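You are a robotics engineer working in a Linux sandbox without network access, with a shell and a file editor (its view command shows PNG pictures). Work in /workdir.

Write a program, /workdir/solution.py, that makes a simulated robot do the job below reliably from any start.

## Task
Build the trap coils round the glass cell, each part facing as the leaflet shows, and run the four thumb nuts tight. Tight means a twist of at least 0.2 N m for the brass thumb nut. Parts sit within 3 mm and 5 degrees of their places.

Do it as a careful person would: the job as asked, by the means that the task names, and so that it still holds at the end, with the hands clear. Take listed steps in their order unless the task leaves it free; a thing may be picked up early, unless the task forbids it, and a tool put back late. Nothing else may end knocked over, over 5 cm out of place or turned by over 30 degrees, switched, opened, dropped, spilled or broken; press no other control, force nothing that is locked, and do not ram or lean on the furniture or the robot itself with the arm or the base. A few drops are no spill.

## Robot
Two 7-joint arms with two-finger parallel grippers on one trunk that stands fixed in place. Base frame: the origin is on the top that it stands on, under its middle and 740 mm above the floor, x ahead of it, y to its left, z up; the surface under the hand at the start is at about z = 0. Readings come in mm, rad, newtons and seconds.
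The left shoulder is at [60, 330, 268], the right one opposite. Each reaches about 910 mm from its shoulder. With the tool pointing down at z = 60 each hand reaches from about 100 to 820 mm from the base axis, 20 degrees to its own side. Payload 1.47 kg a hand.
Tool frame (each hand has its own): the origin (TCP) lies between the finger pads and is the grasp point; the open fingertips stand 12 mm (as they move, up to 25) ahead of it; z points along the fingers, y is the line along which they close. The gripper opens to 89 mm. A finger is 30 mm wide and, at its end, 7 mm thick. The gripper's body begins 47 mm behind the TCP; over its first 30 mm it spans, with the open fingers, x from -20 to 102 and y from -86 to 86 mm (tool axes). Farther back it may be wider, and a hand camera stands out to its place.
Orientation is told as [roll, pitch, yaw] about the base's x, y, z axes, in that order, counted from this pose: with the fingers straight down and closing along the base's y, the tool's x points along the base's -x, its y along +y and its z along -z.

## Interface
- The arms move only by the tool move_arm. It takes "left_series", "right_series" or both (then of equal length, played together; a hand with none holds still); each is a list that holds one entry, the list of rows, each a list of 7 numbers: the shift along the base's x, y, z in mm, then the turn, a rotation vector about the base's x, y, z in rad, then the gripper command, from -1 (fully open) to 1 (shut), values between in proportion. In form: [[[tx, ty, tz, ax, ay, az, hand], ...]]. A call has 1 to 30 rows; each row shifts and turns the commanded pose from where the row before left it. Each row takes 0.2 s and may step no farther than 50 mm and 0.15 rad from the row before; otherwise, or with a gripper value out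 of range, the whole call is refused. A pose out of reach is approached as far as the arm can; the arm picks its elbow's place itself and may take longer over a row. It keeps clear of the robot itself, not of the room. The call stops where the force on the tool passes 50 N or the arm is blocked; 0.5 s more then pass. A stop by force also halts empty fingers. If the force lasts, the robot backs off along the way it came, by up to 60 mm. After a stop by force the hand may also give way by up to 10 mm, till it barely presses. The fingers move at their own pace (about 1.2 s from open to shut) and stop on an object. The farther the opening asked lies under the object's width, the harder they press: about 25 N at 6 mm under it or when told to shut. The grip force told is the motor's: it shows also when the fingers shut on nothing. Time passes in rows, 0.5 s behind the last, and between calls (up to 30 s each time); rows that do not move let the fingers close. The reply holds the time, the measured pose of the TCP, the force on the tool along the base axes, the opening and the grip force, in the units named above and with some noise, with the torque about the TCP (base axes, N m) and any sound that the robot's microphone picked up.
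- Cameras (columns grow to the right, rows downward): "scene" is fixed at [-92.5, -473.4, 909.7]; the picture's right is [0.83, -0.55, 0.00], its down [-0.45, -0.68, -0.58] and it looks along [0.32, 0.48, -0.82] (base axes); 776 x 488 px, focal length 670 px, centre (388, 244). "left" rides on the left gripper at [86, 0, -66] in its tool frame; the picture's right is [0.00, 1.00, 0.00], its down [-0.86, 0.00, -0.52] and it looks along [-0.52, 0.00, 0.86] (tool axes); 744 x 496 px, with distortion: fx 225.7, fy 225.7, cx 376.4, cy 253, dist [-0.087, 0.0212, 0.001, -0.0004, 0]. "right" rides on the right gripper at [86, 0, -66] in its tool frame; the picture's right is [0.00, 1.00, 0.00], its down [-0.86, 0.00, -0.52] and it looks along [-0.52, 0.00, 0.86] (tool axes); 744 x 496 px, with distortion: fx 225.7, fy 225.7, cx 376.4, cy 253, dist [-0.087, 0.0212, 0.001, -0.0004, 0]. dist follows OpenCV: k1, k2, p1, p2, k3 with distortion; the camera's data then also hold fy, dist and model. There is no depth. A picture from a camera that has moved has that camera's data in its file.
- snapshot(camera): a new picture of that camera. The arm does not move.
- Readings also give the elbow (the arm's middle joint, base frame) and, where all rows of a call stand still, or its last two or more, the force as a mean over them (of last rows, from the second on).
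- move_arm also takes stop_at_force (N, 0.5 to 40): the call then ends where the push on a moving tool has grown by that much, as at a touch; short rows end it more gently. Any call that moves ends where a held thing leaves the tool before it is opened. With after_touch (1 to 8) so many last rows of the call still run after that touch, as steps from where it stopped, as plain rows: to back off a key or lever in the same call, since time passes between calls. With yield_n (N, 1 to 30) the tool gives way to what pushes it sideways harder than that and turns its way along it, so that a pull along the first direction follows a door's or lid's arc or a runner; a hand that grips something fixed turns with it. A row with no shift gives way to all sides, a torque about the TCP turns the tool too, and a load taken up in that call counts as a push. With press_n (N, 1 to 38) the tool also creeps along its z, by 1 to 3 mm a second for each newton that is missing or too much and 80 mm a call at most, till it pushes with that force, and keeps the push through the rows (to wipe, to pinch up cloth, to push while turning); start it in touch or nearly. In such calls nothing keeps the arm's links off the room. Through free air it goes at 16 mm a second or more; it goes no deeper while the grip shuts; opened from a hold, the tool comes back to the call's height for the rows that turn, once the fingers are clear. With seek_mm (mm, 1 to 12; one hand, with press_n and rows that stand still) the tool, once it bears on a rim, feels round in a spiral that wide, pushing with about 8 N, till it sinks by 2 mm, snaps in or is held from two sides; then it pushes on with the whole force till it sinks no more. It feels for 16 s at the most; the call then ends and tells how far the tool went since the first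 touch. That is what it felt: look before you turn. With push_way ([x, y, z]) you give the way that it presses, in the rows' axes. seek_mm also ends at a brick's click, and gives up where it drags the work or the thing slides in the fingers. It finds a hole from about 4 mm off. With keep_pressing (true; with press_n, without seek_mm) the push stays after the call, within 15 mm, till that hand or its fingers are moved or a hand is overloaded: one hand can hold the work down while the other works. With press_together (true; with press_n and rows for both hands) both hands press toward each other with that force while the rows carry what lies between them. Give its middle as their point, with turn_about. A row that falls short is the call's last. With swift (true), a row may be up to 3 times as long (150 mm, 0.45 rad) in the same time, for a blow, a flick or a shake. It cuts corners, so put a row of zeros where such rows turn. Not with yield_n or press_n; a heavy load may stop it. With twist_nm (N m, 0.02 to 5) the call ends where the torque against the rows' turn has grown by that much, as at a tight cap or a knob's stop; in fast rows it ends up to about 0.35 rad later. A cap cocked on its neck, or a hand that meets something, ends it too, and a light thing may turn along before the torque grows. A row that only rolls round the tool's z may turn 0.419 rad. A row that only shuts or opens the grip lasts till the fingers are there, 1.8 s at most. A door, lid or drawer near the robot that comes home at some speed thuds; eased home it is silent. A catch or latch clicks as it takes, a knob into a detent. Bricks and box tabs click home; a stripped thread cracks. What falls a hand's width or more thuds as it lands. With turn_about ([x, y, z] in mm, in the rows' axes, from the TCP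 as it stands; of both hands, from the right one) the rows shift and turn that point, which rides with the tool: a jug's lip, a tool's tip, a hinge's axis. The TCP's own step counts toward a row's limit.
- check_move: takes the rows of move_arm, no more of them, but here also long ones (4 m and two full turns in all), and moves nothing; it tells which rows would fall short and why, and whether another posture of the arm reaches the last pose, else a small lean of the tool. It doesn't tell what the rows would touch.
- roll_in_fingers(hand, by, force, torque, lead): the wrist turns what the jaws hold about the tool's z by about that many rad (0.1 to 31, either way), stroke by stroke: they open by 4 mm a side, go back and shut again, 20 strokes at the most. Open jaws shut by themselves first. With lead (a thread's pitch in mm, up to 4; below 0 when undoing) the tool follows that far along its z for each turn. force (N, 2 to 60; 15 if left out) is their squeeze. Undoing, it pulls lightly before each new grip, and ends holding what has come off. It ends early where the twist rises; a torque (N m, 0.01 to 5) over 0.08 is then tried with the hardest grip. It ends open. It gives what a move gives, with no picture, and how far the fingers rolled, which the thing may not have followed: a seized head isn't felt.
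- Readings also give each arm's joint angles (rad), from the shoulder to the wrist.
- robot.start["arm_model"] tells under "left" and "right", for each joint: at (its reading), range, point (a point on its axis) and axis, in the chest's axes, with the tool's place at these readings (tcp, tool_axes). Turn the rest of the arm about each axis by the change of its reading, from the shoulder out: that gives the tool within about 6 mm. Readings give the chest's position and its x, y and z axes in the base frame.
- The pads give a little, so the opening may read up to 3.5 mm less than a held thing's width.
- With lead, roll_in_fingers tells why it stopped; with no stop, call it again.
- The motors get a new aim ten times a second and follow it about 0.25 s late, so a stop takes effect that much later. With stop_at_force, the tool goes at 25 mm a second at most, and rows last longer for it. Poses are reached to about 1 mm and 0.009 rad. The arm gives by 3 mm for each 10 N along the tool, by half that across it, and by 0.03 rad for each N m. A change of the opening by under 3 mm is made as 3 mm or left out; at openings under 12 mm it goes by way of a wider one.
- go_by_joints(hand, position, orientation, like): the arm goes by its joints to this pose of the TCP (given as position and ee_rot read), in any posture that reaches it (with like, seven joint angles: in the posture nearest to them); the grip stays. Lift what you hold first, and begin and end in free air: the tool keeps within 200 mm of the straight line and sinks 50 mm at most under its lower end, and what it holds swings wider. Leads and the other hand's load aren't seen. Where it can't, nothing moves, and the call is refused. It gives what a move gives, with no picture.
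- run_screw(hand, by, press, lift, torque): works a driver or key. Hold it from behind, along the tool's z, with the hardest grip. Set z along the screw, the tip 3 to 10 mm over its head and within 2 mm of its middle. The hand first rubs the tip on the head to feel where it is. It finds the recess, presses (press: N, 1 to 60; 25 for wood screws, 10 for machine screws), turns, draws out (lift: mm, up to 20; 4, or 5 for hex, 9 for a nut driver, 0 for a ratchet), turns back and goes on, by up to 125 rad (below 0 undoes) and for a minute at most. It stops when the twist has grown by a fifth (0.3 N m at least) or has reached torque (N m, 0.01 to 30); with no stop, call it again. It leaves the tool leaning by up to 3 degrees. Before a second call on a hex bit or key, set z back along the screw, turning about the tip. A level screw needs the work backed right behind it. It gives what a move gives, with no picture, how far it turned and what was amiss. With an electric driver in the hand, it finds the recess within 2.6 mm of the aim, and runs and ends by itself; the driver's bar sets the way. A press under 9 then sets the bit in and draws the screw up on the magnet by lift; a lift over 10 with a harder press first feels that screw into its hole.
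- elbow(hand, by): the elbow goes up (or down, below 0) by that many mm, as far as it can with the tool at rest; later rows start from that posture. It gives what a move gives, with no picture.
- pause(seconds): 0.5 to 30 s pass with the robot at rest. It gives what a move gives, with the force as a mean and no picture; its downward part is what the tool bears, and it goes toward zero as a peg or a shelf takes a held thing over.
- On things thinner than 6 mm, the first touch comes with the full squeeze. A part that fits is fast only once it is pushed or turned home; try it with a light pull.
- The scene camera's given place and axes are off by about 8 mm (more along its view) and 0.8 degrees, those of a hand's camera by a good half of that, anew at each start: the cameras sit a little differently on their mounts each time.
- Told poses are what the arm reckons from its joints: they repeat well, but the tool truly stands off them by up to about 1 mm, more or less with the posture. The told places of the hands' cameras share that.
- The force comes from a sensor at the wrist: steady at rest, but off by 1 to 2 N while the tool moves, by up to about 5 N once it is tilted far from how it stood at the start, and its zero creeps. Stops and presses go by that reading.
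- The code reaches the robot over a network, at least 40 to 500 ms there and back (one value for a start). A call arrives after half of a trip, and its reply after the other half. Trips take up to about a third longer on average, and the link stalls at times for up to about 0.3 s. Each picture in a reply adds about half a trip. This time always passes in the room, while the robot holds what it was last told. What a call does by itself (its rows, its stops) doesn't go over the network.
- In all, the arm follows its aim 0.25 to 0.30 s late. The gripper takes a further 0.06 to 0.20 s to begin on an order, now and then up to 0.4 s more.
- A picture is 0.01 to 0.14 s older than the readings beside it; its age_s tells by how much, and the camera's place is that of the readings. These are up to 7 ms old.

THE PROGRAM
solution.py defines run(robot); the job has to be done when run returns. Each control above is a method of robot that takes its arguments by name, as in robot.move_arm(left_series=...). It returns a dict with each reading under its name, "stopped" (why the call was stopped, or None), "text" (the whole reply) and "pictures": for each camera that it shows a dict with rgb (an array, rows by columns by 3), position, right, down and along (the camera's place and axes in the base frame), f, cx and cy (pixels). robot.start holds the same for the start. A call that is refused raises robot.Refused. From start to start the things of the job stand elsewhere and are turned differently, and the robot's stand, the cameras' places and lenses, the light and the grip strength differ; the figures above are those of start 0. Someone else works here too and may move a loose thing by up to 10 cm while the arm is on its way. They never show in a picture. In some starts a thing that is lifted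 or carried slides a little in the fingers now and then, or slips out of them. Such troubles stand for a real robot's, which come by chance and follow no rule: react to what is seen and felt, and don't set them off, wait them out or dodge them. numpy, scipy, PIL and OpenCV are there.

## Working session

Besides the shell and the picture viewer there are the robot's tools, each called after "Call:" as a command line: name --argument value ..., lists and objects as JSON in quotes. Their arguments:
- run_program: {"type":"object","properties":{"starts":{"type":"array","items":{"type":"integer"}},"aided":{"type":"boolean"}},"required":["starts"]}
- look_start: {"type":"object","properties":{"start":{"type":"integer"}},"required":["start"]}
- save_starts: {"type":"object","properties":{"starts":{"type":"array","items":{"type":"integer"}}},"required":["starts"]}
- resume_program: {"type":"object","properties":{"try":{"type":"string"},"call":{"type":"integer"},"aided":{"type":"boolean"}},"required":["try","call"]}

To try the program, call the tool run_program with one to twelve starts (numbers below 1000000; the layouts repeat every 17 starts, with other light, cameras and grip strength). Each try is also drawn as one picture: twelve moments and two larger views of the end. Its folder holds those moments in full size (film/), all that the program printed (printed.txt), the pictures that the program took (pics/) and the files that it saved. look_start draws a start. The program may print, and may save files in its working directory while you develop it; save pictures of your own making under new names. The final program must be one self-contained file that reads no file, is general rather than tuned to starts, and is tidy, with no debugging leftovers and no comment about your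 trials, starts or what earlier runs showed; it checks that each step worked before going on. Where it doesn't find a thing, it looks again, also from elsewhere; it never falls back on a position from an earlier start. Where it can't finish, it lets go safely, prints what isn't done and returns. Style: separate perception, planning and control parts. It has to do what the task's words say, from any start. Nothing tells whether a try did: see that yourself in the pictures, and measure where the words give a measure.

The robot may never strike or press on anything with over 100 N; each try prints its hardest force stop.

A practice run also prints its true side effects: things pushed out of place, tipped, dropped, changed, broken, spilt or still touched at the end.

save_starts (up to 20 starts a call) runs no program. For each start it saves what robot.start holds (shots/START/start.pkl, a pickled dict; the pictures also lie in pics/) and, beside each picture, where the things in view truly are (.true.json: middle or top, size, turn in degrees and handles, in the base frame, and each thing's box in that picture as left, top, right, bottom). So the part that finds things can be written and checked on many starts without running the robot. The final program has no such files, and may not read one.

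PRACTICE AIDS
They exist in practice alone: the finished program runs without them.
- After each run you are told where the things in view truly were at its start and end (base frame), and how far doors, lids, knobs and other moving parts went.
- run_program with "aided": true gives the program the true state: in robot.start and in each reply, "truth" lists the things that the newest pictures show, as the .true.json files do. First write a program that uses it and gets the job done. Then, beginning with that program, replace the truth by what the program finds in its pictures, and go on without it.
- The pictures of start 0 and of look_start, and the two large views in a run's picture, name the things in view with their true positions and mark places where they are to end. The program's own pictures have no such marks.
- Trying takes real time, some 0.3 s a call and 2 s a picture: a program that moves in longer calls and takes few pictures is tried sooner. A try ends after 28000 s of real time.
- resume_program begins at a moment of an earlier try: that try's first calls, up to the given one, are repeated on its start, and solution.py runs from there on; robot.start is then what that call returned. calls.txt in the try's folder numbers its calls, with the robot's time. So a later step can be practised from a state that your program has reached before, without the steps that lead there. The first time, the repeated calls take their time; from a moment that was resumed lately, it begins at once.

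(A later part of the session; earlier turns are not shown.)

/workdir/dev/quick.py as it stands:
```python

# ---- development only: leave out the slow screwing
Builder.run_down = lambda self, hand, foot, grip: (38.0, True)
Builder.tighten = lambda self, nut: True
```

```bash
cd /workdir && ls dev && wc -l dev/p*.py dev/dbg.py dev/quick.py dev/drop.py && cat dev/build.sh && cat dev/p1.py
```

```text
all1.sh
base.py
build.sh
c1.py
cam.py
data.py
dbg.py
drop.py
drops.pkl
e1.py
e2.py
e3.py
ed.py
fit0.py
lv.py
m1.py
m2.py
m3.py
mj.py
p1.py
p2.py
p3.py
p4.py
p5.py
p6.py
quick.py
sol_014.py
t1.py
t10.py
t11.py
t1b.py
t2.py
t3.py
t4.py
t5.py
t6.py
t7.py
t8.py
t9.py
v1.py
v2.py
   301 dev/p1.py
   286 dev/p2.py
   489 dev/p3.py
   442 dev/p4.py
   152 dev/p5.py
   638 dev/p6.py
    83 dev/dbg.py
     4 dev/quick.py
    29 dev/drop.py
  2424 total
#!/bin/sh
# usage: build.sh [extra files]; no argument gives the clean solution
cd /workdir/dev; (for i in 1 2 3 4 5 6; do cat p$i.py; [ $i = 6 ] || echo; done; for f in "$@"; do cat $f; done) > ../solution.py; python3 -m py_compile ../solution.py && rm -rf ../__pycache__ && wc -l ../solution.py
"""Builds the trap coils round the glass cell and runs the four thumb nuts tight.

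The file has four parts: the shapes of the things and of the hand, perception (finding and
measuring things in the hand cameras' pictures), planning (grasps, clearance and routes) and
control (moving the arms and doing the job step by step). Lengths are mm, angles rad.
"""
import heapq
import math
import re
from collections import namedtuple
from contextlib import suppress
from functools import lru_cache, reduce
from itertools import product
from operator import itemgetter

import cv2
import numpy as np
from scipy import ndimage
from scipy.spatial.transform import Rotation

# =============================================================================================
# Shapes
# =============================================================================================

UP = np.array([0.0, 0.0, 1.0])
TURN = 2 * math.pi


def spin(vector):
    return Rotation.from_rotvec(vector).as_matrix()


def spin_of(matrix):
    return Rotation.from_matrix(matrix).as_rotvec()


def about_z(angle):
    return spin([0.0, 0.0, angle])


def unit(vectors):
    return vectors / (np.linalg.norm(vectors, axis=-1, keepdims=True) + 1e-12)


def wrap(angle):
    return (angle + math.pi) % TURN - math.pi


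def axes_with(y, z):
    return np.stack([np.cross(y, z), y, z], 1)


def flat_distance(a, b):
    return math.hypot(a[0] - b[0], a[1] - b[1])


class Pose:
    """A rigid placement: the axes R (as columns) and the origin t."""

    def __init__(self, t=(0.0, 0.0, 0.0), R=None):
        self.t = np.array(t, float)
        self.R = np.eye(3) if R is None else np.array(R, float)

    def __matmul__(self, other):
        return Pose(self.apply(other.t), self.R @ other.R)

    def inverse(self):
        return Pose(-self.t @ self.R, self.R.T)

    def apply(self, points):
        return np.asarray(points, float) @ self.R.T + self.t

    def local(self, points):
        return (np.asarray(points, float) - self.t) @ self.R

    def shifted(self, by):
        return Pose(self.t + by, self.R)

    def turned(self, vector, pivot):
        turn = spin(vector)
        return Pose(pivot + turn @ (self.t - pivot), turn @ self.R)

    @property
    def axis(self):
        return self.R[:, 2]

    @property
    def yaw(self):
        return math.atan2(self.R[1, 0], self.R[0, 0])

    @property
    def tilt(self):
        return math.acos(np.clip(self.R[2, 2], -1.0, 1.0))


def spaced(low, high, step):
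    return np.linspace(low, high, max(2, math.ceil((high - low) / step) + 1))


def slab_span(start, ways, half):
    """Where along each ray it enters and leaves the slab from -half to half."""
    ways = np.where(np.abs(ways) < 1e-9, 1e-9, ways)
    first, second = (-half - start) / ways, (half - start) / ways
    return np.minimum(first, second), np.maximum(first, second)


class Box:
    """A block between two corners. Only exact shapes are used for measuring."""

    def __init__(self, low, high, colour=None, exact=True, frame=Pose()):
        low, high = np.array(low, float), np.array(high, float)
        self.pose, self.half = frame @ Pose((low + high) / 2), (high - low) / 2
        self.colour, self.exact = colour, exact
        self.size = float(np.linalg.norm(self.half))

    def outline(self, eye, step):
        """Points on the outline as seen from eye, its direction there, and a way outward."""
        found = [np.zeros((0, 9))]
        for axis in range(3):
            a, b = (axis + 1) % 3, (axis + 2) % 3
            count = int(np.clip(2 * self.half[axis] / step, 2, 40))
            for side_a, side_b in ((1, 1), (1, -1), (-1, 1), (-1, -1)):
                if (eye[a] * side_a > self.half[a]) != (eye[b] * side_b > self.half[b]):
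                    edge = np.zeros((count, 9))
                    edge[:, axis] = ((np.arange(count) + 0.5) * 2 / count - 1) * self.half[axis]
                    edge[:, a], edge[:, b] = side_a * self.half[a], side_b * self.half[b]
                    edge[:, 3 + axis], edge[:, 6 + a], edge[:, 6 + b] = 1, side_a, side_b
                    found.append(edge)
        return np.hsplit(np.vstack(found), 3)

    def entry(self, eye, ways):
        """The multiple of each way at which its ray from eye meets the shape, or infinity."""
        enter, leave = slab_span(eye, ways, self.half)
        enter, leave = enter.max(axis=1), leave.min(axis=1)
        return np.where((enter < leave) & (leave > 0), enter, np.inf)

    def surface(self, step):
        grid = np.stack(np.meshgrid(*[spaced(-h, h, step) for h in self.half]), -1).reshape(-1, 3)
        return grid[(np.abs(grid) > self.half - 1e-6).any(axis=1)]


class Tube:
    """An upright cylinder, with or without a bore. It answers the same questions as Box."""

    def __init__(self, x, y, radius, low, high, colour=None, bore=0.0, exact=True):
        self.pose, self.half = Pose((x, y, (low + high) / 2)), (high - low) / 2
        self.radius, self.bore, self.colour, self.exact = radius, bore, colour, exact
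        self.size = math.hypot(radius, self.half)

    def outline(self, eye, step):
        found = [np.zeros((0, 9))]
        for radius, outward in ((self.radius, 1), (self.bore, -1))[:2 if self.bore else 1]:
            angles = np.linspace(0, TURN, int(np.clip(TURN * radius / step, 10, 100)), False)
            radial = np.stack([np.cos(angles), np.sin(angles), 0 * angles], 1)
            along = np.cross(UP, radial)
            wall_seen = (radial @ eye - radius) * outward > 0
            for end in (1, -1):
                rim = np.hstack([radius * radial + end * self.half * UP, along,
                                 outward * radial + end * UP])
                found.append(rim[wall_seen != (eye[2] * end > self.half)])
        away = math.hypot(eye[0], eye[1])
        if self.radius < min(away, 3 * self.half):
            count = int(np.clip(2 * self.half / step, 2, 30))
            heights = ((np.arange(count) + 0.5) * 2 / count - 1) * self.half
            for side in (1, -1):
                angle = math.atan2(eye[1], eye[0]) + side * math.acos(self.radius / away)
                radial = np.array([math.cos(angle), math.sin(angle), 0.0])
                wall = np.tile([*self.radius * radial, *UP, *radial], (count, 1))
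                wall[:, 2] = heights
                found.append(wall)
        return np.hsplit(np.vstack(found), 3)

    def entry(self, eye, ways):
        enter, leave = slab_span(eye[2], ways[:, 2], self.half)
        rate = ways[:, 0] ** 2 + ways[:, 1] ** 2 + 1e-12
        nearest = -(ways[:, :2] @ eye[:2]) / rate
        miss = eye[:2] @ eye[:2] - nearest ** 2 * rate
        within = np.sqrt(np.maximum(self.radius ** 2 - miss, 0) / rate)
        enter, leave = np.maximum(enter, nearest - within), np.minimum(leave, nearest + within)
        hit = (enter < leave) & (leave > 0)
        if self.bore:
            hollow = np.sqrt(np.maximum(self.bore ** 2 - miss, 0) / rate)
            in_bore = np.abs(enter - nearest) < hollow
            enter = np.where(in_bore, nearest + hollow, enter)
            hit &= enter < leave
        return np.where(hit, enter, np.inf)

    def surface(self, step):
        found = []
        for radius in spaced(self.bore, self.radius, step):
            angles = np.linspace(0, TURN, max(8, math.ceil(TURN * radius / step)), False)
            wall = radius in (self.bore, self.radius)
            for z in spaced(-self.half, self.half, step if wall else np.inf):
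                found.append(np.stack([radius * np.cos(angles), radius * np.sin(angles),
                                       z + 0 * angles], 1))
        return np.vstack(found)


class Kind:
    """What a thing is made of. Its frame lies in its underside when it stands upright."""

    def __init__(self, name, shapes, height, grain=3.0):
        self.name, self.shapes, self.height = name, shapes, height
        self.points = np.vstack([s.pose.apply(s.surface(grain)) for s in shapes])
        self.middle = height / 2 * UP
        self.size = float(np.linalg.norm(self.points - self.middle, axis=1).max())


class Thing:
    def __init__(self, kind, pose):
        self.kind, self.pose = kind, pose

    @property
    def middle(self):
        return self.pose.apply(self.kind.middle)

    @property
    def points(self):
        return self.pose.apply(self.kind.points)

    @property
    def top(self):
        return self.points[:, 2].max()


RODS = [(40.0, -40.0), (-40.0, 40.0), (-40.0, -40.0), (40.0, 40.0)]
ROD_TOP = 113.4
BASE_TOP = 21.0
BOARD_TOP = 8.0
NUT_RESTING, NUT_TIGHT = 110.5, 105.0


def ring_shapes(colour, radius, height, ears):
    shapes = [Tube(0, 0, radius, 0, height, colour, bore=18.0)]
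    for x, y in RODS:
        shapes.append(Tube(x, y, 9.25, *ears, colour, bore=4.15))
        shapes.append(Tube(0.8 * x, 0.8 * y, 8.5, *ears, colour, exact=False))
    return shapes


def coil_kind(colour, ears):
    connector = Box((43, -11, 3), (58, 11, 16), "white", exact=False)
    return Kind(f"{colour} coil", ring_shapes(colour, 44.0, 19.0, ears) + [connector], 19.0)


BARBS = [Box((-62, y - 3, 1.5), (-42, y + 3, 6.5), "barb", exact=False) for y in (-12, 12)]
PLATE = Kind("copper plate", ring_shapes("copper", 43.6, 8.0, (0, 8)) + BARBS, 8.0)
RED_COIL = coil_kind("red", (0, 4.5))
BLUE_COIL = coil_kind("blue", (14.2, 18.8))
RINGS = (PLATE, RED_COIL, BLUE_COIL)
CELL = Kind("glass cell", [Tube(0, 5.5, 10.6, 34.6, 43.8, "green"),
                           Box((-14.5, -23.2, 0), (14.5, 23.2, 29.4), "steel"),
                           Box((-10.9, -94.3, 4.2), (10.9, -27.3, 25.9), "glass")], 44.0)
SPACER = Kind("spacer", [Tube(0, 0, 7.85, 0.2, 57.8, "black")], 58.0, 2.0)
NUT = Kind("thumb nut", [Tube(0, 0, 12.9, 5.4, 14.7, "brass"), Tube(0, 0, 7.6, 0.2, 5.4, "brass"),
                         Tube(0, 0, 3.0, 14.7, 14.9, "hole"), Tube(0, 0, 3.0, 0, 0.2, "hole")],
           15.0, 2.0)
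ROUND = (SPACER, NUT)
PARTS = (*RINGS, CELL, *ROUND)
STAND = Kind("stand", [Tube(x, y, 2.9, BASE_TOP, ROD_TOP, "rod") for x, y in RODS]
             + [Box((-18.8, 47, BASE_TOP), (18.8, 101.5, 54), "black"),
                Box((-71.5, -65.5, 0), (71.5, 107.5, BASE_TOP), exact=False)], ROD_TOP, 4.0)
BOARD = Kind("peg board", [Box((-52, -105, BOARD_TOP - 0.5), (52, 105, BOARD_TOP), "white")]
             + [Tube(25, y, 2.0, BOARD_TOP, 24, "peg", exact=False) for y in (-78, -26, 26, 78)],
             24.0, 4.0)
LEAFLET = Kind("leaflet", [
    Box((-1, -210, 0), (0, 210, 297), "paper", frame=Pose(R=spin([0, 0.47, 0]))),
    Box((0, -210, 0), (1, 210, 270), exact=False, frame=Pose((193, 0, 0), spin([0, -0.22, 0])))],
    265.0, 4.0)
ROBOT_BODY = Kind("robot", [Tube(0, 0, 50, 0, 500, exact=False)]
                  + [Tube(60, y, radius, 0, top, exact=False)
                     for y in (330, -330) for radius, top in ((46, 330), (63, 10))], 500.0, 4.0)

DOWNWARD = np.diag([-1.0, 1.0, -1.0])
FULL_OPENING = 88.8


def fingertip(opening):
    """How far the fingertips stand ahead of the TCP at this opening."""
    return math.sqrt(55.0 ** 2 - (opening / 2 - 8.9) ** 2) - 30.04


def finger_boxes(opening):
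    """The two fingers with their linkage, in the tool frame."""
    tip, inner = fingertip(opening), opening / 2
    knuckle = np.interp(opening, (27, 53, 89), (62, 73, 86))
    boxes = []
    for side in (1, -1):
        for wide, near, far, back, front in ((15, inner, inner + 7, tip - 11, tip),
                                             (15, inner, inner + 12.5, tip - 45, tip - 11),
                                             (15, inner, inner + 30, tip - 65, tip - 40),
                                             (18, inner, knuckle, -85, tip - 55)):
            near, far = sorted((side * near, side * far))
            boxes.append(Box((-wide, near, back), (wide, far, front)))
    return boxes


PALM_BOXES = [Box((-24, -53, -85), (24, 53, -47)), Box((-38, -53, -160), (38, 53, -80))]
CAMERA_BOXES = [Box((70, -16, -88), (104, 16, -53)), Box((20, -20, -160), (104, 20, -85))]
WRIST_TUBE = Tube(0, 0, 48, -290, -160)
```

```bash
cd /workdir && cat dev/p2.py
```

```text
# =============================================================================================
# Perception: pictures, outlines and fits
# =============================================================================================

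def ramp(values, zero, one):
    return np.clip((values - zero) / (one - zero), 0.0, 1.0)


# How much a tone looks like each surface. A tone is log(red / green), log(green / blue) and
# log brightness, all taken against the grey of the table in the same picture.
LIKENESS = {
    "red": lambda u, v, b: ramp(u - np.abs(v), 0.15, 0.5),
    "blue": lambda u, v, b: ramp(np.minimum(-u, -v), 0.12, 0.3),
    "green": lambda u, v, b: ramp(np.minimum(-u, v), 0.05, 0.25),
    "copper": lambda u, v, b: ramp(np.minimum(2 * u, v), 0.08, 0.26) * ramp(u - v, 0.5, 0.25),
    "brass": lambda u, v, b: ramp(v - 0.8 * np.abs(u), 0.06, 0.24) * ramp(u, -0.25, -0.1),
    "rod": lambda u, v, b: ramp(u + v, 0.05, 0.4),
    "barb": lambda u, v, b: ramp(u + v - 0.5 * np.minimum(b, 0), 0.0, 0.6),
    "glass": lambda u, v, b: ramp(-u, 0.02, 0.12) * ramp(np.abs(v), 0.35, 0.2),
    "black": lambda u, v, b: ramp(b, 0.2, -1.2) * ramp(np.hypot(u, v), 0.45, 0.2),
    "hole": lambda u, v, b: ramp(b, 0.6, -1.8),
    "peg": lambda u, v, b: ramp(b, 0.7, -0.3),
    "white": lambda u, v, b: ramp(b, -0.1, 0.4) * ramp(np.hypot(u, v), 0.3, 0.18),
    "paper": lambda u, v, b: ramp(b, -0.5, 0.5),
    "table": lambda u, v, b: ramp(np.hypot(u, v), 0.25, 0.15) * ramp(b, -1.0, -0.6),
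}

Edges = namedtuple("Edges", "points slopes misses strength contrast colours")


class Camera:
    """A hand camera.

    Its correction is the pose that it truly has within the told one; its shift brings what its
    arm reckons into line with what the other arm does.
    """

    def __init__(self):
        self.correction = Pose()
        self.shift = np.zeros(3)


class View:
    """One picture of a hand camera, taken with the tool at this pose and opening."""

    def __init__(self, picture, camera, tool, opening):
        axes = np.stack([picture[key] for key in ("right", "down", "along")], 1)
        self.told = Pose(picture["position"], Rotation.from_matrix(axes).as_matrix())
        self.camera, self.tool = camera, tool
        self.focal = np.array([picture["f"], picture.get("fy", picture["f"])], float)
        self.centre = np.array([picture["cx"], picture["cy"]], float)
        self.distortion = [float(k) for k in picture.get("dist", [0.0] * 5)]
        self.image = cv2.GaussianBlur(np.asarray(picture["rgb"], np.float32), (0, 0), 0.6)
        self.free = self._free_of_hand(tool, opening)
        self.grey = self._table_grey()

    @property
    def pose(self):
        return (self.told @ self.camera.correction).shifted(self.camera.shift)

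    def _pixels(self, points):
        depth = np.maximum(points[..., 2], 1e-3)
        x, y = np.clip(points[..., 0] / depth, -3, 3), np.clip(points[..., 1] / depth, -3, 3)
        k1, k2, p1, p2, k3 = self.distortion
        r2 = x * x + y * y
        scale = 1 + r2 * (k1 + r2 * (k2 + r2 * k3))
        u = x * scale + 2 * p1 * x * y + p2 * (r2 + 2 * x * x)
        v = y * scale + p1 * (r2 + 2 * y * y) + 2 * p2 * x * y
        return np.stack([u, v], -1) * self.focal + self.centre

    def project(self, points):
        return self._pixels(self.pose.local(points))

    def _free_of_hand(self, tool, opening):
        free = np.zeros(self.image.shape[:2], np.uint8)
        free[4:-4, 4:-4] = 1
        for box in finger_boxes(opening) + PALM_BOXES[:1]:
            pixels = self.project((tool @ box.pose).apply(box.surface(15.0)))
            cv2.fillConvexPoly(free, cv2.convexHull(pixels.astype(np.int32)), 0)
        return cv2.erode(free, np.ones((5, 5), np.uint8))

    def _table_grey(self):
        x, y = np.meshgrid(np.arange(100, 500, 10.0), np.arange(-520, 520, 10.0))
        pixels = self.project(np.stack([x, y, 0 * x], -1))
        colours = self.sample(pixels)[self.shows(pixels)]
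        return np.median(colours if len(colours) > 100 else self.image[self.free > 0], axis=0)

    def shows(self, pixels):
        column = np.clip(pixels[..., 0], 0, self.free.shape[1] - 1).astype(int)
        row = np.clip(pixels[..., 1], 0, self.free.shape[0] - 1).astype(int)
        return self.free[row, column] > 0

    def sample(self, pixels, mode=cv2.INTER_LINEAR):
        return cv2.remap(self.image, pixels.astype(np.float32), None, mode,
                         borderMode=cv2.BORDER_REPLICATE)

    def tones(self, colours):
        logs = np.log((np.maximum(colours, 0) + 8) / (self.grey + 8))
        red, green, blue = logs[..., 0], logs[..., 1], logs[..., 2]
        return red - green, green - blue, (red + green + blue) / 3


def first_met(things, eye, points):
    """At what multiple of the way to each point its ray first meets a thing, and the colour there."""
    entries, colours = np.full(len(points), np.inf), np.full(len(points), None)
    for thing in things:
        for shape in thing.kind.shapes:
            pose = thing.pose @ shape.pose
            entry = shape.entry(pose.local(eye), (points - eye) @ pose.R)
            colours[entry < entries] = shape.colour
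            entries = np.minimum(entries, entry)
    return entries, colours


def hidden_by(things, eye, points):
    """Which of the points lie behind one of the things."""
    target = points.mean(axis=0)
    spread, way = np.linalg.norm(points - target, axis=1).max(), target - eye

    def in_the_way(thing):
        share = np.clip((thing.middle - eye) @ way / (way @ way), 0, 1)
        return np.linalg.norm(eye + share * way - thing.middle) < thing.kind.size + spread

    return first_met(filter(in_the_way, things), eye, points)[0] < 0.995


def outline(thing, view, others, cues):
    """The visible outline of a thing: points, the outward normal there, and the colours.

    It is that of the exact shapes, or with cues that of the shapes that are only cues.
    """
    shapes = thing.kind.shapes
    eye = thing.pose.local(view.pose.t)
    step = 2.5 * np.linalg.norm(eye - thing.kind.middle) / view.focal[0]
    points, normals, colours = [], [], []
    for shape in shapes:
        if shape.colour and shape.exact != cues:
            spots, along, outward = shape.outline(shape.pose.local(eye), step)
            across = unit(np.cross(spots - shape.pose.local(eye), along))
            across *= np.sign(np.sum(across * outward, axis=1, keepdims=True))
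            points.append(shape.pose.apply(spots))
            normals.append(across @ shape.pose.R.T)
            colours += [shape.colour] * len(spots)
    points, normals, colours = np.vstack(points), np.vstack(normals), np.array(colours)
    keep = view.shows(view.project(thing.pose.apply(points)))
    ways = points + 0.3 * normals - eye
    for shape in shapes:
        entry = shape.entry(shape.pose.local(eye), ways @ shape.pose.R)
        keep &= np.where(colours == shape.colour, np.isinf(entry), entry > 0.995)
    points, normals = thing.pose.apply(points[keep]), normals[keep] @ thing.pose.R.T
    others = [other for other in others if other is not thing]
    seen = ~hidden_by(others, view.pose.t, points) if len(points) else np.zeros(0, bool)
    return points[seen], normals[seen], colours[keep][seen]


def trace(thing, view, others, reach, cues=False):
    """Looks for the picture's edge within about reach pixels of each point of the outline.

    misses tell how far outward it lies, slopes how the outline moves with the point (pixels
    per mm), and contrast how much more the inside looks like the thing than the outside.
    """
    points, normals, colours = outline(thing, view, others, cues)
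    if not len(points):
        return Edges(points, points, *[np.zeros(0)] * 3, colours)
    pixels = view.project(points)
    jacobian = np.stack([view.project(points + 0.1 * axis) - pixels for axis in np.eye(3)], 2) * 10
    along = np.einsum("nij,nj->ni", jacobian, np.cross(points - view.pose.t, normals))
    across = unit(along[:, ::-1] * [1, -1])
    across *= np.sign(np.einsum("ni,nij,nj->n", across, jacobian, normals))[:, None]
    slopes = np.einsum("ni,nij->nj", across, jacobian)

    stride = 0.25 if reach < 2 else 0.5
    near, far = round(0.5 / stride), round(1.5 / stride)
    offsets = stride * np.arange(-round(2.5 * reach / stride) - far,
                                 round(2.5 * reach / stride) + far + 1)
    profiles = view.sample(pixels[:, None] + offsets[:, None] * across[:, None], cv2.INTER_CUBIC)
    likeness = np.zeros(profiles.shape[:2])
    for colour in set(colours) & set(LIKENESS):
        likeness[colours == colour] = LIKENESS[colour](*view.tones(profiles[colours == colour]))
    contrast = likeness[:, :-2 * far] - likeness[:, 2 * far:]
    profiles, offsets = profiles[:, far - near:near - far], offsets[far:-far]
    steepness = np.linalg.norm(profiles[:, 2 * near:] - profiles[:, :-2 * near], axis=2)
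    before, middle, after = steepness[:, :-2], steepness[:, 1:-1], steepness[:, 2:]
    merit = middle * ((middle >= before) & (middle > after))
    merit *= np.maximum(contrast[:, 1:-1] + 0.15, 0.03) * np.exp(-0.5 * (offsets[1:-1] / reach) ** 2)
    best = np.arange(len(points)), merit.argmax(axis=1)
    bend = np.minimum(before[best] - 2 * middle[best] + after[best], -1e-6)
    misses = offsets[1:-1][best[1]] + stride * np.clip((before - after)[best] / bend / 2, -1, 1)
    strength = ramp(middle[best], 3, 10) * (merit[best] > 0)
    return Edges(points, slopes, misses, strength, contrast[:, len(offsets) // 2], colours)


def robust_step(rows, misses, weights, spread, so_far, reach):
    """The step that best explains the misses, where all steps together stay within spread."""
    rows = rows * spread
    prior = np.divide(so_far, spread, out=np.zeros(len(spread)), where=spread > 0)
    step = np.zeros(len(spread))
    for scale in (1.5, 0.8, 0.5, 0.4):
        trust = weights / (1 + ((misses - rows @ step) / (scale * reach)) ** 2)
        step = np.linalg.solve(rows.T @ (rows * trust[:, None]) + np.eye(len(spread)),
                               rows.T @ (trust * misses) - prior)
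    return step * spread


def motion_rows(edges, pivot, axes):
    """How the outline moves with a shift along these axes and a turn about them at pivot."""
    return np.hstack([edges.slopes @ axes, np.cross(edges.points - pivot, edges.slopes) @ axes])


# How far a fit may move a thing: shifts along x, y and z, then turns about them.
ON_LEVEL = (20, 20, 0, 0, 0, 0.3)
ANY_WAY = (20, 20, 20, 0.3, 0.3, 0.3)


def fit(thing, views, others, spread, reaches=(4, 2.5, 1.5, 1, 1), axes=np.eye(3)):
    """Moves the thing until its outline lies on the edges in the pictures."""
    spread, so_far = np.array(spread, float), np.zeros(6)
    for reach in reaches:
        traces = [trace(thing, view, others, reach) for view in views]
        rows = np.vstack([motion_rows(edges, thing.middle, axes) for edges in traces])
        step = robust_step(rows, np.concatenate([edges.misses for edges in traces]),
                           np.concatenate([edges.strength for edges in traces]),
                           spread, so_far, reach)
        thing.pose = thing.pose.turned(axes @ step[3:], thing.middle).shifted(axes @ step[:3])
        so_far += step


def match(thing, views, others):
    """The share of the thing's visible outline that the pictures bear out, and its length."""
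    marks = []
    for view in views:
        edges = trace(thing, view, others, 1.5)
        coloured = np.where(edges.colours == "steel", 1.0, 0.4 + ramp(edges.contrast, 0, 0.35) * 0.6)
        marks.append(edges.strength * coloured * np.exp(-0.5 * (edges.misses / 0.7) ** 2))
    marks = np.concatenate(marks)
    return float(marks.sum()) / (len(marks) + 5), len(marks)


def refit(thing, views, others, tight, loose, axes=np.eye(3)):
    """The thing fitted within the tight spread, unless the loose one is clearly better."""
    others = [other for other in others if other is not thing]
    near, far = Thing(thing.kind, thing.pose), Thing(thing.kind, thing.pose)
    fit(near, views, others, tight, (2.5, 1.5, 1, 1), axes)
    fit(far, views, others, loose, (10, 7, 4, 2.5, 1.5, 1, 1), axes)
    near_match, far_match = match(near, views, others)[0], match(far, views, others)[0]
    return (far, far_match) if far_match > near_match + 0.12 else (near, near_match)


def nearest_views(point, views, count):
    """The views that show this point from nearest."""
    showing = [view for view in views if view.shows(view.project(point))]
    return sorted(showing, key=lambda view: np.linalg.norm(view.pose.t - point))[:count]


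def calibrate(camera, views, things, others, reaches):
    """Finds how the camera sits on its mount, along with the places of the things."""
    spread = np.array([5, 5, 5, 0.012, 0.012, 0.012] + [*ON_LEVEL] * len(things), float)
    so_far = np.zeros(len(spread))
    so_far[:6] = [*camera.correction.t, *spin_of(camera.correction.R)]
    for reach in reaches:
        rows, traces = [], []
        for index, thing in enumerate(things, 1):
            for view in nearest_views(thing.middle, views, len(views)):
                edges = trace(thing, view, others, reach)
                block = np.zeros((len(edges.points), len(spread)))
                block[:, :6] = -motion_rows(edges, view.pose.t, view.pose.R)
                block[:, 6 * index:6 * index + 6] = motion_rows(edges, thing.middle, np.eye(3))
                rows.append(block)
                traces.append(edges)
        if not traces:
            return
        step = robust_step(np.vstack(rows), np.concatenate([edges.misses for edges in traces]),
                           np.concatenate([edges.strength for edges in traces]),
                           spread, so_far, reach)
        so_far += step
        camera.correction = camera.correction @ Pose(step[:3], spin(step[3:6]))
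        for thing, move in zip(things, step[6:].reshape(-1, 6)):
            thing.pose = thing.pose.turned(move[3:], thing.middle).shifted(move[:3])


def reading_offset(views):
    """How far the tool stands, level, off its reading, where the camera's told place is right."""
    rows = np.vstack([np.hstack([view.tool.R, np.eye(3)[:, :2]]) for view in views])
    gaps = np.concatenate([view.told.t - view.tool.t for view in views])
    return np.append(np.linalg.lstsq(rows, gaps, rcond=None)[0][3:], 0.0)
```

```bash
cd /workdir && cat dev/p3.py
```

```text
# =============================================================================================
# Perception: finding things
# =============================================================================================

Region = namedtuple("Region", "near far right left")
WITHIN_SIGHT = Region(-170.0, 900.0, -950.0, 950.0)
TABLE_DEPTH = 800.0


class FloorPlan:
    """The views laid over each other on level planes; what lies in a plane shows sharply."""

    def __init__(self, views, region, grain=2.0):
        self.views, self.grain = views, grain
        self.x, self.y = np.meshgrid(np.arange(region.near, region.far, grain),
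                                     np.arange(region.right, region.left, grain), indexing="ij")
        spots = np.stack([self.x, self.y, np.full_like(self.x, 20.0)], -1).reshape(-1, 3)
        self.unblocked = [~hidden_by([Thing(ROBOT_BODY, Pose())], view.pose.t, spots)
                          .reshape(self.x.shape) for view in views]
        self.planes = {}

    def _plane(self, height):
        if height not in self.planes:
            points = np.stack([self.x, self.y, np.full_like(self.x, height)], -1)
            layers, total = [], np.zeros(self.x.shape, np.float32)
            for view, unblocked in zip(self.views, self.unblocked):
                pixels = view.project(points)
                ways = points - view.pose.t
                far = np.linalg.norm(ways, axis=-1)
                weight = ramp(-ways[..., 2] / far, 0.45, 0.8) * (350 / far) ** 2
                weight *= view.shows(pixels) & unblocked
                shown = weight > 0
                tones = [tone.astype(np.float16) for tone in view.tones(view.sample(pixels)[shown])]
                layers.append((shown, weight[shown].astype(np.float16), tones))
                total += weight
            self.planes[height] = layers, total
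        return self.planes[height]

    def layer(self, colour, height):
        """How much each spot of the plane at this height looks like that surface."""
        layers, total = self._plane(height)
        likeness = np.zeros(self.x.shape, np.float32)
        for shown, weight, tones in layers:
            likeness[shown] += weight * LIKENESS[colour](*[t.astype(np.float32) for t in tones])
        return likeness / (total + 0.05)

    def _offsets(self, extent):
        cells = math.ceil(extent / self.grain)
        return np.meshgrid(*[self.grain * np.arange(-cells, cells + 1)] * 2, indexing="ij")

    @staticmethod
    def _filtered(layer, kernel):
        return cv2.filter2D(layer, -1, kernel.astype(np.float32), borderType=cv2.BORDER_REPLICATE)

    def band(self, layer, inner, outer):
        """The mean of the layer between these two distances from each spot."""
        distance = np.hypot(*self._offsets(outer))
        inside = (distance >= inner) & (distance <= outer)
        return self._filtered(layer, inside / inside.sum())

    def bar(self, layer, half, yaws, rim=0.0):
        """How well a rectangle round each spot covers the layer at its best yaw, and that yaw.

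        With a rim, what the layer shows in a band that wide round the rectangle counts against it.
        """
        x, y = self._offsets(math.hypot(half[0] + 2 * rim, half[1] + 2 * rim))
        best, best_yaw = np.full_like(layer, -np.inf), np.zeros_like(layer)
        for yaw in yaws:
            c, s = math.cos(yaw), math.sin(yaw)
            out = np.maximum(np.abs(c * x + s * y) - half[0], np.abs(c * y - s * x) - half[1])
            inside, outside = out < 0, (out > rim) & (out < 2 * rim)
            score = self._filtered(layer, inside / inside.sum() - outside / max(outside.sum(), 1))
            best_yaw[score > best] = yaw
            best = np.maximum(best, score)
        return best, best_yaw

    def value(self, layer, points):
        points = np.asarray(points)
        i = np.round((points[..., 0] - self.x[0, 0]) / self.grain).astype(int)
        j = np.round((points[..., 1] - self.y[0, 0]) / self.grain).astype(int)
        return layer[np.clip(i, 0, layer.shape[0] - 1), np.clip(j, 0, layer.shape[1] - 1)]

    def peaks(self, score, least, apart, count):
        """The best spots of a score, as (x, y, 0)."""
        found = []
        while len(found) < count and score.max() > least:
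            index = np.unravel_index(score.argmax(), score.shape)
            found.append(np.array([self.x[index], self.y[index], 0.0]))
            score = np.where(np.hypot(self.x - found[-1][0], self.y - found[-1][1]) < apart, 0, score)
        return found


def find_table(views):
    """The table's top, by where its grey ends ahead and to both sides."""
    plan = FloorPlan(views, WITHIN_SIGHT, 4.0)
    grey, xs, ys = plan.layer("table", 0), plan.x[:, 0], plan.y[0]

    def end(places, profile):
        drops = (profile[:-4] - profile[4:]) * (np.abs(places[2:-2]) > 380)
        return places[2:-2][drops.argmax()]

    far = end(xs[xs > 0], grey[xs > 0][:, np.abs(ys) < 450].mean(axis=1))
    across = grey[(xs > 100) & (xs < far)].mean(axis=0)
    return Region(far - TABLE_DEPTH, far, end(ys[ys < 0][::-1], across[ys < 0][::-1]),
                  end(ys[ys > 0], across[ys > 0]))


def best_fit(guesses, views, others, spread, reaches=(4, 2.5, 1.5, 1), keep=2):
    """Fits the likeliest of the guesses and returns the best one with its match."""
    views = nearest_views(guesses[0].middle, views, 5)
    if not views:
        return guesses[0], 0.0
    if len(guesses) > keep:
        for guess in guesses:
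            fit(guess, views, others, spread, reaches[:2])
        guesses = sorted(guesses, key=lambda guess: -match(guess, views, others)[0])[:keep]
    for guess in guesses:
        fit(guess, views, others, spread, reaches)
    return max(((guess, match(guess, views, others)[0]) for guess in guesses), key=lambda g: g[1])


def ring_guesses(plan, kind):
    """Rings by their colour and bore; the ears give the turn, to within a quarter."""
    layer = plan.layer(kind.shapes[0].colour, 8 if kind is PLATE else 18)
    score = plan.band(layer, 22, 40) - 0.5 * plan.band(layer, 0, 10) - plan.band(layer, 68, 76)
    guesses = []
    for spot in plan.peaks(score, 0.4, 80, 4):
        around = (plan.x - spot[0]) + 1j * (plan.y - spot[1])
        ears = (np.abs(around) > 49) & (np.abs(around) < 66)
        phase = np.angle(np.sum(layer[ears] * np.exp(4j * np.angle(around[ears]))))
        guesses.append(Thing(kind, Pose(spot, about_z((phase - math.pi) / 4))))
    return guesses


def rough_rings(views, table):
    plan = FloorPlan(views, table)
    return [ring for kind in RINGS for ring in ring_guesses(plan, kind)]


def faced(thing, turns, views, others):
    """The thing, in that one of so many like-looking turns at which its cues are seen."""
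    cue = thing.kind.shapes[-1].colour
    views = nearest_views(thing.middle, views, 5)

    def shown(guess):
        traces = [trace(guess, view, others, 1, cues=True) for view in views]
        contrasts = [value for edges in traces for value in edges.contrast[edges.colours == cue]]
        return sum(contrasts) / (len(contrasts) + 10)

    return max((Thing(thing.kind, thing.pose @ Pose(R=about_z(k * TURN / turns)))
                for k in range(turns)), key=shown)


def find_rings(plan, kind, others):
    found = [best_fit([guess], plan.views, others, ON_LEVEL) for guess in ring_guesses(plan, kind)]
    return [(faced(ring, 4, plan.views, others), quality) for ring, quality in found]


def find_stands(plan, others):
    """The stand by its black cradle and the four rods beside it."""
    black = plan.layer("black", 48)
    cradles = plan.band(black, 0, 16) - plan.band(black, 38, 50)
    columns = np.minimum(plan.layer("rod", 75), plan.layer("rod", 100))
    rods = cv2.dilate(plan.band(columns, 0, 3) - plan.band(columns, 7, 12), np.ones((3, 3)))
    shifts = np.stack(np.meshgrid(*[np.arange(-14, 15, 2.0)] * 2, [0.0]), -1).reshape(-1, 3)
    feet = np.array([(x, y, 0.0) for x, y in RODS])
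    guesses = []
    for spot in plan.peaks(cradles, 0.1, 30, 8):
        for yaw in np.arange(0, TURN, 0.035):
            centres = spot + shifts - about_z(yaw) @ [0, 74.5, 0]
            seen = plan.value(rods, centres[:, None] + feet @ about_z(yaw).T)
            score = np.sqrt(np.maximum(seen, 0)).mean(axis=1) + plan.value(cradles, spot + shifts)
            guesses.append((score.max(), Pose(centres[score.argmax()], about_z(yaw))))
    if not guesses:
        return []
    pose = max(guesses, key=lambda guess: guess[0])[1]
    return [best_fit([Thing(STAND, pose)], plan.views, others, ON_LEVEL, (2.5, 1.5, 1, 1))]


def find_cells(plan, others):
    """The cell by its green knob; the tint of the glass tells which way it points."""
    green, glass = plan.layer("green", 48), plan.layer("glass", 18)
    body = np.array([(x, y, 0.0) for x in (-6, 0, 6) for y in range(-96, -36, 4)])
    found = []
    for spot in plan.peaks(plan.band(green, 0, 8) - plan.band(green, 17, 24), 0.25, 30, 3):
        turns = [about_z(yaw) for yaw in np.arange(0, TURN, 0.04)]
        turn = max(turns, key=lambda R: plan.value(glass, spot + body @ R.T).mean())
        guess = Thing(CELL, Pose(spot - turn @ CELL.shapes[0].pose.t * [1, 1, 0], turn))
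        found.append(best_fit([guess], plan.views, others, ON_LEVEL))
    return found


def find_boards(plan, others):
    score, yaws = plan.bar(plan.layer("white", 8), (52, 105), np.arange(30) * math.pi / 30, 6)
    found = []
    for spot in plan.peaks(score, 0.25, 100, 3):
        if not covered(spot, others):
            guess = Thing(BOARD, Pose(spot, about_z(plan.value(yaws, spot))))
            board, quality = best_fit([guess], plan.views, others, ON_LEVEL, (6, 4, 2.5, 1.5, 1))
            found.append((faced(board, 2, plan.views, others), quality))
    return found


def find_leaflets(plan, others):
    """The leaflet by its foot: a long straight step from the table up to brighter paper."""
    paper = cv2.GaussianBlur(plan.layer("paper", 0), (0, 0), 1.0)
    step = np.clip(cv2.Sobel(paper, -1, 0, 1) / 8, -0.02, 0.03)
    score, yaws = plan.bar(step, (1.5, 210), np.arange(-0.3, 0.301, 0.0125))
    found = []
    for spot in plan.peaks(score * (plan.x > 300), 0.006, 15, 1):
        foot = Pose(spot, about_z(plan.value(yaws, spot)))
        guesses = [Thing(LEAFLET, foot @ Pose((0, aside, 0))) for aside in (-30, -15, 0, 15, 30)]
        found.append(best_fit(guesses, plan.views, others, ON_LEVEL, (6, 4, 2.5, 1.5)))
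    return found


def resting(kind, middle, tilt, heading, floor):
    """A thing with its middle over that spot, tilted toward heading and resting on floor."""
    turn = about_z(heading) @ spin([0, tilt, 0])
    origin = middle - turn @ kind.middle
    origin[2] = floor - (kind.points @ turn[2]).min()
    return Thing(kind, Pose(origin, turn))


def floors(spot, others):
    """The heights on which a thing at this spot may stand."""
    boards = [other for other in others if other.kind is BOARD]
    margins = [(np.abs(board.pose.local(spot)) - BOARD.shapes[0].half)[:2].max() for board in boards]
    if margins and abs(min(margins)) > 10:
        return [BOARD_TOP if min(margins) < 0 else 0.0]
    return [0.0, BOARD_TOP]


NUT_ON_RIM = 0.75


def lie_of(kind, spot, views, others, tilts, enough):
    """Fits a spacer or a nut at this spot: upright if that matches, else in the other tilts."""
    upright = [resting(kind, spot, 0.0, 0.0, floor) for floor in floors(spot, others)]
    best = best_fit(upright, views, others, ON_LEVEL)
    for tilt in tilts if best[1] < enough else ():
        headings = np.arange(8) * TURN / 8 if tilt < math.pi else [0.0]
        guesses = [resting(kind, spot, tilt, heading, floor)
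                   for heading in headings for floor in floors(spot, others)]
        thing, quality = best_fit(guesses, views, others, (20, 20, 0.5, 0.01, 0.01, 0.4))
        if quality - 0.05 > best[1]:
            best = thing, quality - 0.05
    return best


def find_nuts(plan, others):
    brass = plan.layer("brass", 18)
    spots = plan.peaks(plan.band(brass, 0, 11) - plan.band(brass, 20, 28), 0.2, 22, 9)
    return [lie_of(NUT, spot, plan.views, others, (NUT_ON_RIM,), 0.7)
            for spot in spots if not covered(spot, others)]


def find_spacers(plan, others):
    """Standing spacers as dark columns through three planes, lying ones as dark bars."""
    layers = [plan.layer("black", height) for height in (18, 32, 48)]
    columns = np.min([plan.band(layer, 0, 6) - plan.band(layer, 14, 22) for layer in layers], axis=0)
    found = [lie_of(SPACER, spot, plan.views, others, (), 0)
             for spot in plan.peaks(columns, 0.12, 14, 12) if not covered(spot, others)]
    others = others + [thing for thing, quality in found if quality > GOOD_MATCH]
    score, yaws = plan.bar(plan.layer("black", 8), (28, 7), np.arange(16) * math.pi / 16, 6)
    for spot in plan.peaks(score, 0.22, 16, 10):
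        if not covered(spot, others):
            guesses = [resting(SPACER, spot, TURN / 4, plan.value(yaws, spot), floor)
                       for floor in floors(spot, others)]
            found.append(best_fit(guesses, plan.views, others, (20, 20, 1, 0.03, 0.03, 0.3)))
    return found


WARM_COLOURS = ("brass", "copper", "rod", "barb")


def stray_spots(kind, views, others, region):
    """Spots in space where the views agree on a part's colour, and no known thing explains it."""
    grain, shape = 4.0, kind.shapes[0]
    grid = np.stack(np.meshgrid(np.arange(region.near, region.far, grain),
                                np.arange(region.right, region.left, grain),
                                np.arange(2, 140, grain), indexing="ij"), -1).astype(np.float32)
    alike = WARM_COLOURS if shape.colour in WARM_COLOURS else (shape.colour,)

    def sighted(view, points):
        pixels = view.project(points)
        steep = unit(view.pose.t - points)[..., 2] > 0.4
        return view.shows(pixels) & steep, LIKENESS[shape.colour](*view.tones(view.sample(pixels)))

    votes = np.stack([sum(np.prod(sighted(view, layer), axis=0) for view in views) for layer in grid])
    points = grid[votes > 1.0]
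    if not len(points):
        return []
    backing, witnesses = np.zeros(len(points)), np.zeros(len(points))
    for view in views:
        seen, likeness = np.hstack([np.vstack(sighted(view, part[None]))
                                    for part in np.array_split(points, len(points) // 30000 + 1)])
        entries, colours = first_met(others, view.pose.t, points)
        seen *= (entries > 1) & ~np.isin(colours, alike)
        backing, witnesses = backing + seen * likeness, witnesses + seen
    hull = np.zeros(votes.shape, np.float32)
    hull[votes > 1.0] = (backing / (witnesses + 0.7)) ** 2
    spread = min(shape.size, 40) / grain / 2
    hull = ndimage.gaussian_filter(hull, (spread, spread, 1.2), mode="constant")
    spots = []
    while len(spots) < 3 and hull.max() > 0.03:
        spots.append(grid[np.unravel_index(hull.argmax(), hull.shape)].astype(float))
        hull[np.linalg.norm(grid - spots[-1], axis=-1) < 1.2 * shape.size + 8] = 0
    return spots


def stray_turns(kind):
    """Ways in which a fallen part may be turned, so close together that a fit bridges the gaps."""
    step = {NUT: 0.55, CELL: 0.8}.get(kind, 0.4)
    spins = np.arange(1 if kind in ROUND else 16 if kind is CELL else 4) * TURN / 16
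    turns = []
    for tilt in spaced(0, 1.6 if kind in (SPACER, PLATE, CELL) else math.pi, step):
        for heading in np.linspace(0, TURN, max(1, round(TURN * math.sin(tilt) / step)), False):
            turns += [spin(tilt * about_z(heading)[:, 0]) @ about_z(angle) for angle in spins]
    return turns


def stray_at(kind, spot, views, others):
    """Fits a part in every turn at a spot, and again from where the best fit ended if need be."""
    best, colour_at = (None, -1.0), kind.shapes[0].pose.t
    for _ in range(3):
        guesses = [Thing(kind, Pose(spot - turn @ colour_at, turn)) for turn in stray_turns(kind)]
        thing, quality = best_fit(guesses, views, others, ANY_WAY, (8, 5, 3, 2, 1.5, 1, 1), keep=8)
        best = max(best, (thing, quality), key=itemgetter(1))
        moved, spot = np.linalg.norm(thing.pose.apply(colour_at) - spot), thing.pose.apply(colour_at)
        if quality > SURE_MATCH or moved < 4:
            break
    return best


def find_strays(kind, views, others, region, wanted):
    """Parts that lie anyhow and anywhere: on the stand, on other things, or aslant."""
    found = []
    for spot in stray_spots(kind, views, others, region):
        if sum(quality > SURE_MATCH for _, quality in found) < wanted:
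            thing, quality = stray_at(kind, spot, views, others)
            thing.pose = thing.pose.shifted(max(-thing.points[:, 2].min(), 0) * UP)
            found.append((faced(thing, 4, views, others) if kind in RINGS else thing, quality))
    return [(thing, quality - 0.07) for thing, quality in found]


def covered(spot, others):
    """Whether one of the things, other than the flat board, takes up this spot of the table."""
    for other in others:
        if other.kind is LEAFLET:
            ahead, aside, _ = other.pose.local(spot)
            if ahead > 0 and abs(aside) < 210:
                return True
        elif other.kind is not BOARD and np.hypot(*(other.points - spot).T[:2]).min() < 4:
            return True
    return False


SURE_MATCH, GOOD_MATCH, FAIR_MATCH, POOR_MATCH, NO_MATCH = 0.6, 0.43, 0.35, 0.25, 0.17
FINDERS = {
    LEAFLET: find_leaflets, BOARD: find_boards, STAND: find_stands,
    PLATE: lambda plan, others: find_rings(plan, PLATE, others),
    RED_COIL: lambda plan, others: find_rings(plan, RED_COIL, others),
    BLUE_COIL: lambda plan, others: find_rings(plan, BLUE_COIL, others),
    CELL: find_cells, SPACER: find_spacers, NUT: find_nuts,
}

STOCK = {LEAFLET: 1, BOARD: 1, STAND: 1, PLATE: 2, RED_COIL: 1, BLUE_COIL: 1, CELL: 1,
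         SPACER: 4, NUT: 4}


class Scene:
    """Where everything is believed to be."""

    def __init__(self):
        self.table = WITHIN_SIGHT
        self.body = Thing(ROBOT_BODY, Pose())
        self.loose = []
        self.mounted = []
        self.last_seen = []
        self.sought = []

    @property
    def things(self):
        return [self.body] + self.loose + self.mounted

    @property
    def obstacles(self):
        return self.things + self.last_seen

    @property
    def stand(self):
        return next(iter(self.of(STAND)), None)

    def of(self, kind):
        return [thing for thing in self.loose if thing.kind is kind]

    def besides(self, thing):
        return [other for other in self.obstacles if other is not thing]

    def missing(self, kind):
        return STOCK[kind] - sum(thing.kind is kind for thing in self.things)

    def on_stand(self, thing):
        """Whether a loose part lies on the stand, or partly so."""
        base = STAND.shapes[-1]
        return (np.abs((self.stand.pose @ base.pose).local(thing.points)) < base.half)[:, :2].all(1).any()

    def move_stand(self, pose):
        change = pose @ self.stand.pose.inverse()
        for thing in [self.stand] + self.mounted:
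            thing.pose = change @ thing.pose

    def lose(self, thing):
        self.loose.remove(thing)
        self.last_seen.append(thing)

    def regain(self, thing):
        lost = [old for old in self.last_seen if old.kind is thing.kind]
        if lost:
            self.last_seen.remove(min(lost, key=lambda old: flat_distance(old.middle, thing.middle)))
        self.loose.append(thing)

    def losses(self, thing):
        """How often such a thing has been given up at this very place."""
        return sum(old.kind is thing.kind and flat_distance(old.middle, thing.middle) < 5
                   for old in self.sought)

    def round_about(self, spot, within):
        """The part of the table that lies round a spot."""
        x, y = np.clip(spot[:2], self.table[::2], self.table[1::2])
        return Region(max(x - within, self.table.near), min(x + within, self.table.far),
                      max(y - within, self.table.right), min(y + within, self.table.left))

    def search(self, views, region):
        """Adds the missing things that these views show. One that was lost may lie anyhow."""
        plan = FloorPlan(views, region)
        for kind in [kind for kind in FINDERS if self.missing(kind)]:
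            found = FINDERS[kind](plan, self.things)
            if any(lost.kind is kind for lost in self.last_seen):
                found += find_strays(kind, views, self.things, region, self.missing(kind))
            for thing, quality in sorted(found, key=lambda item: -item[1]):
                twins = [other for other in self.things if other.kind is kind
                         and np.linalg.norm(other.middle - thing.middle) < max(12, kind.size / 2)]
                doubt = 0.06 * self.losses(thing) * (kind in ROUND)
                if quality > GOOD_MATCH + doubt and self.missing(kind) and not twins:
                    self.regain(thing)

    def refine(self, views):
        """Fits the parts anew, once the cameras are known better."""
        for thing in self.loose:
            if thing.kind in PARTS:
                thing.pose = best_fit([Thing(thing.kind, thing.pose)], views, self.besides(thing),
                                      (2, 2, 0, 0, 0, 0.03), (1.5, 1))[0].pose

    def audit(self, views):
        """Measures the stand anew, and loses the mounted parts that are plainly not there."""
        stand, quality = refit(self.stand, views, self.things, (0.3, 0.3, 0, 0, 0, 0.003), ON_LEVEL)
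        if quality > FAIR_MATCH:
            self.move_stand(stand.pose)
        for part in list(self.mounted):
            seen = Thing(part.kind, part.pose)
            fit(seen, views, self.besides(part), (1, 1, 1, 0, 0, 0.02), (2.5, 1.5, 1))
            quality, length = match(seen, views, self.besides(part))
            if quality < NO_MATCH and length > 60:
                self.mounted.remove(part)
                self.last_seen.append(part)

    def review(self, view, target):
        """Updates the parts round the target from a close view, and loses those that have gone."""
        for thing in [thing for thing in self.loose if thing.kind in PARTS]:
            away = flat_distance(thing.middle, target.middle)
            if away > 160:
                continue
            guess, others = Thing(thing.kind, thing.pose), self.besides(thing)
            quality, length = match(guess, [view], others)
            fit(guess, [view], others, (4, 4, 0, 0, 0, 0.1), (5, 3, 1.5, 1, 1))
            fitted = match(guess, [view], others)[0]
            if fitted > max(quality, FAIR_MATCH) and away < 90:
                thing.pose = guess.pose
            found_again = self.losses(thing) > 0
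            size = thing.kind.size * view.focal[0] / np.linalg.norm(thing.middle - view.pose.t)
            if thing is target:
                least = POOR_MATCH if found_again else FAIR_MATCH if thing.kind is CELL else GOOD_MATCH
            else:
                least = NO_MATCH if length > size and not found_again else 0.0
            if max(quality, fitted) < least:
                self.lose(thing)
```

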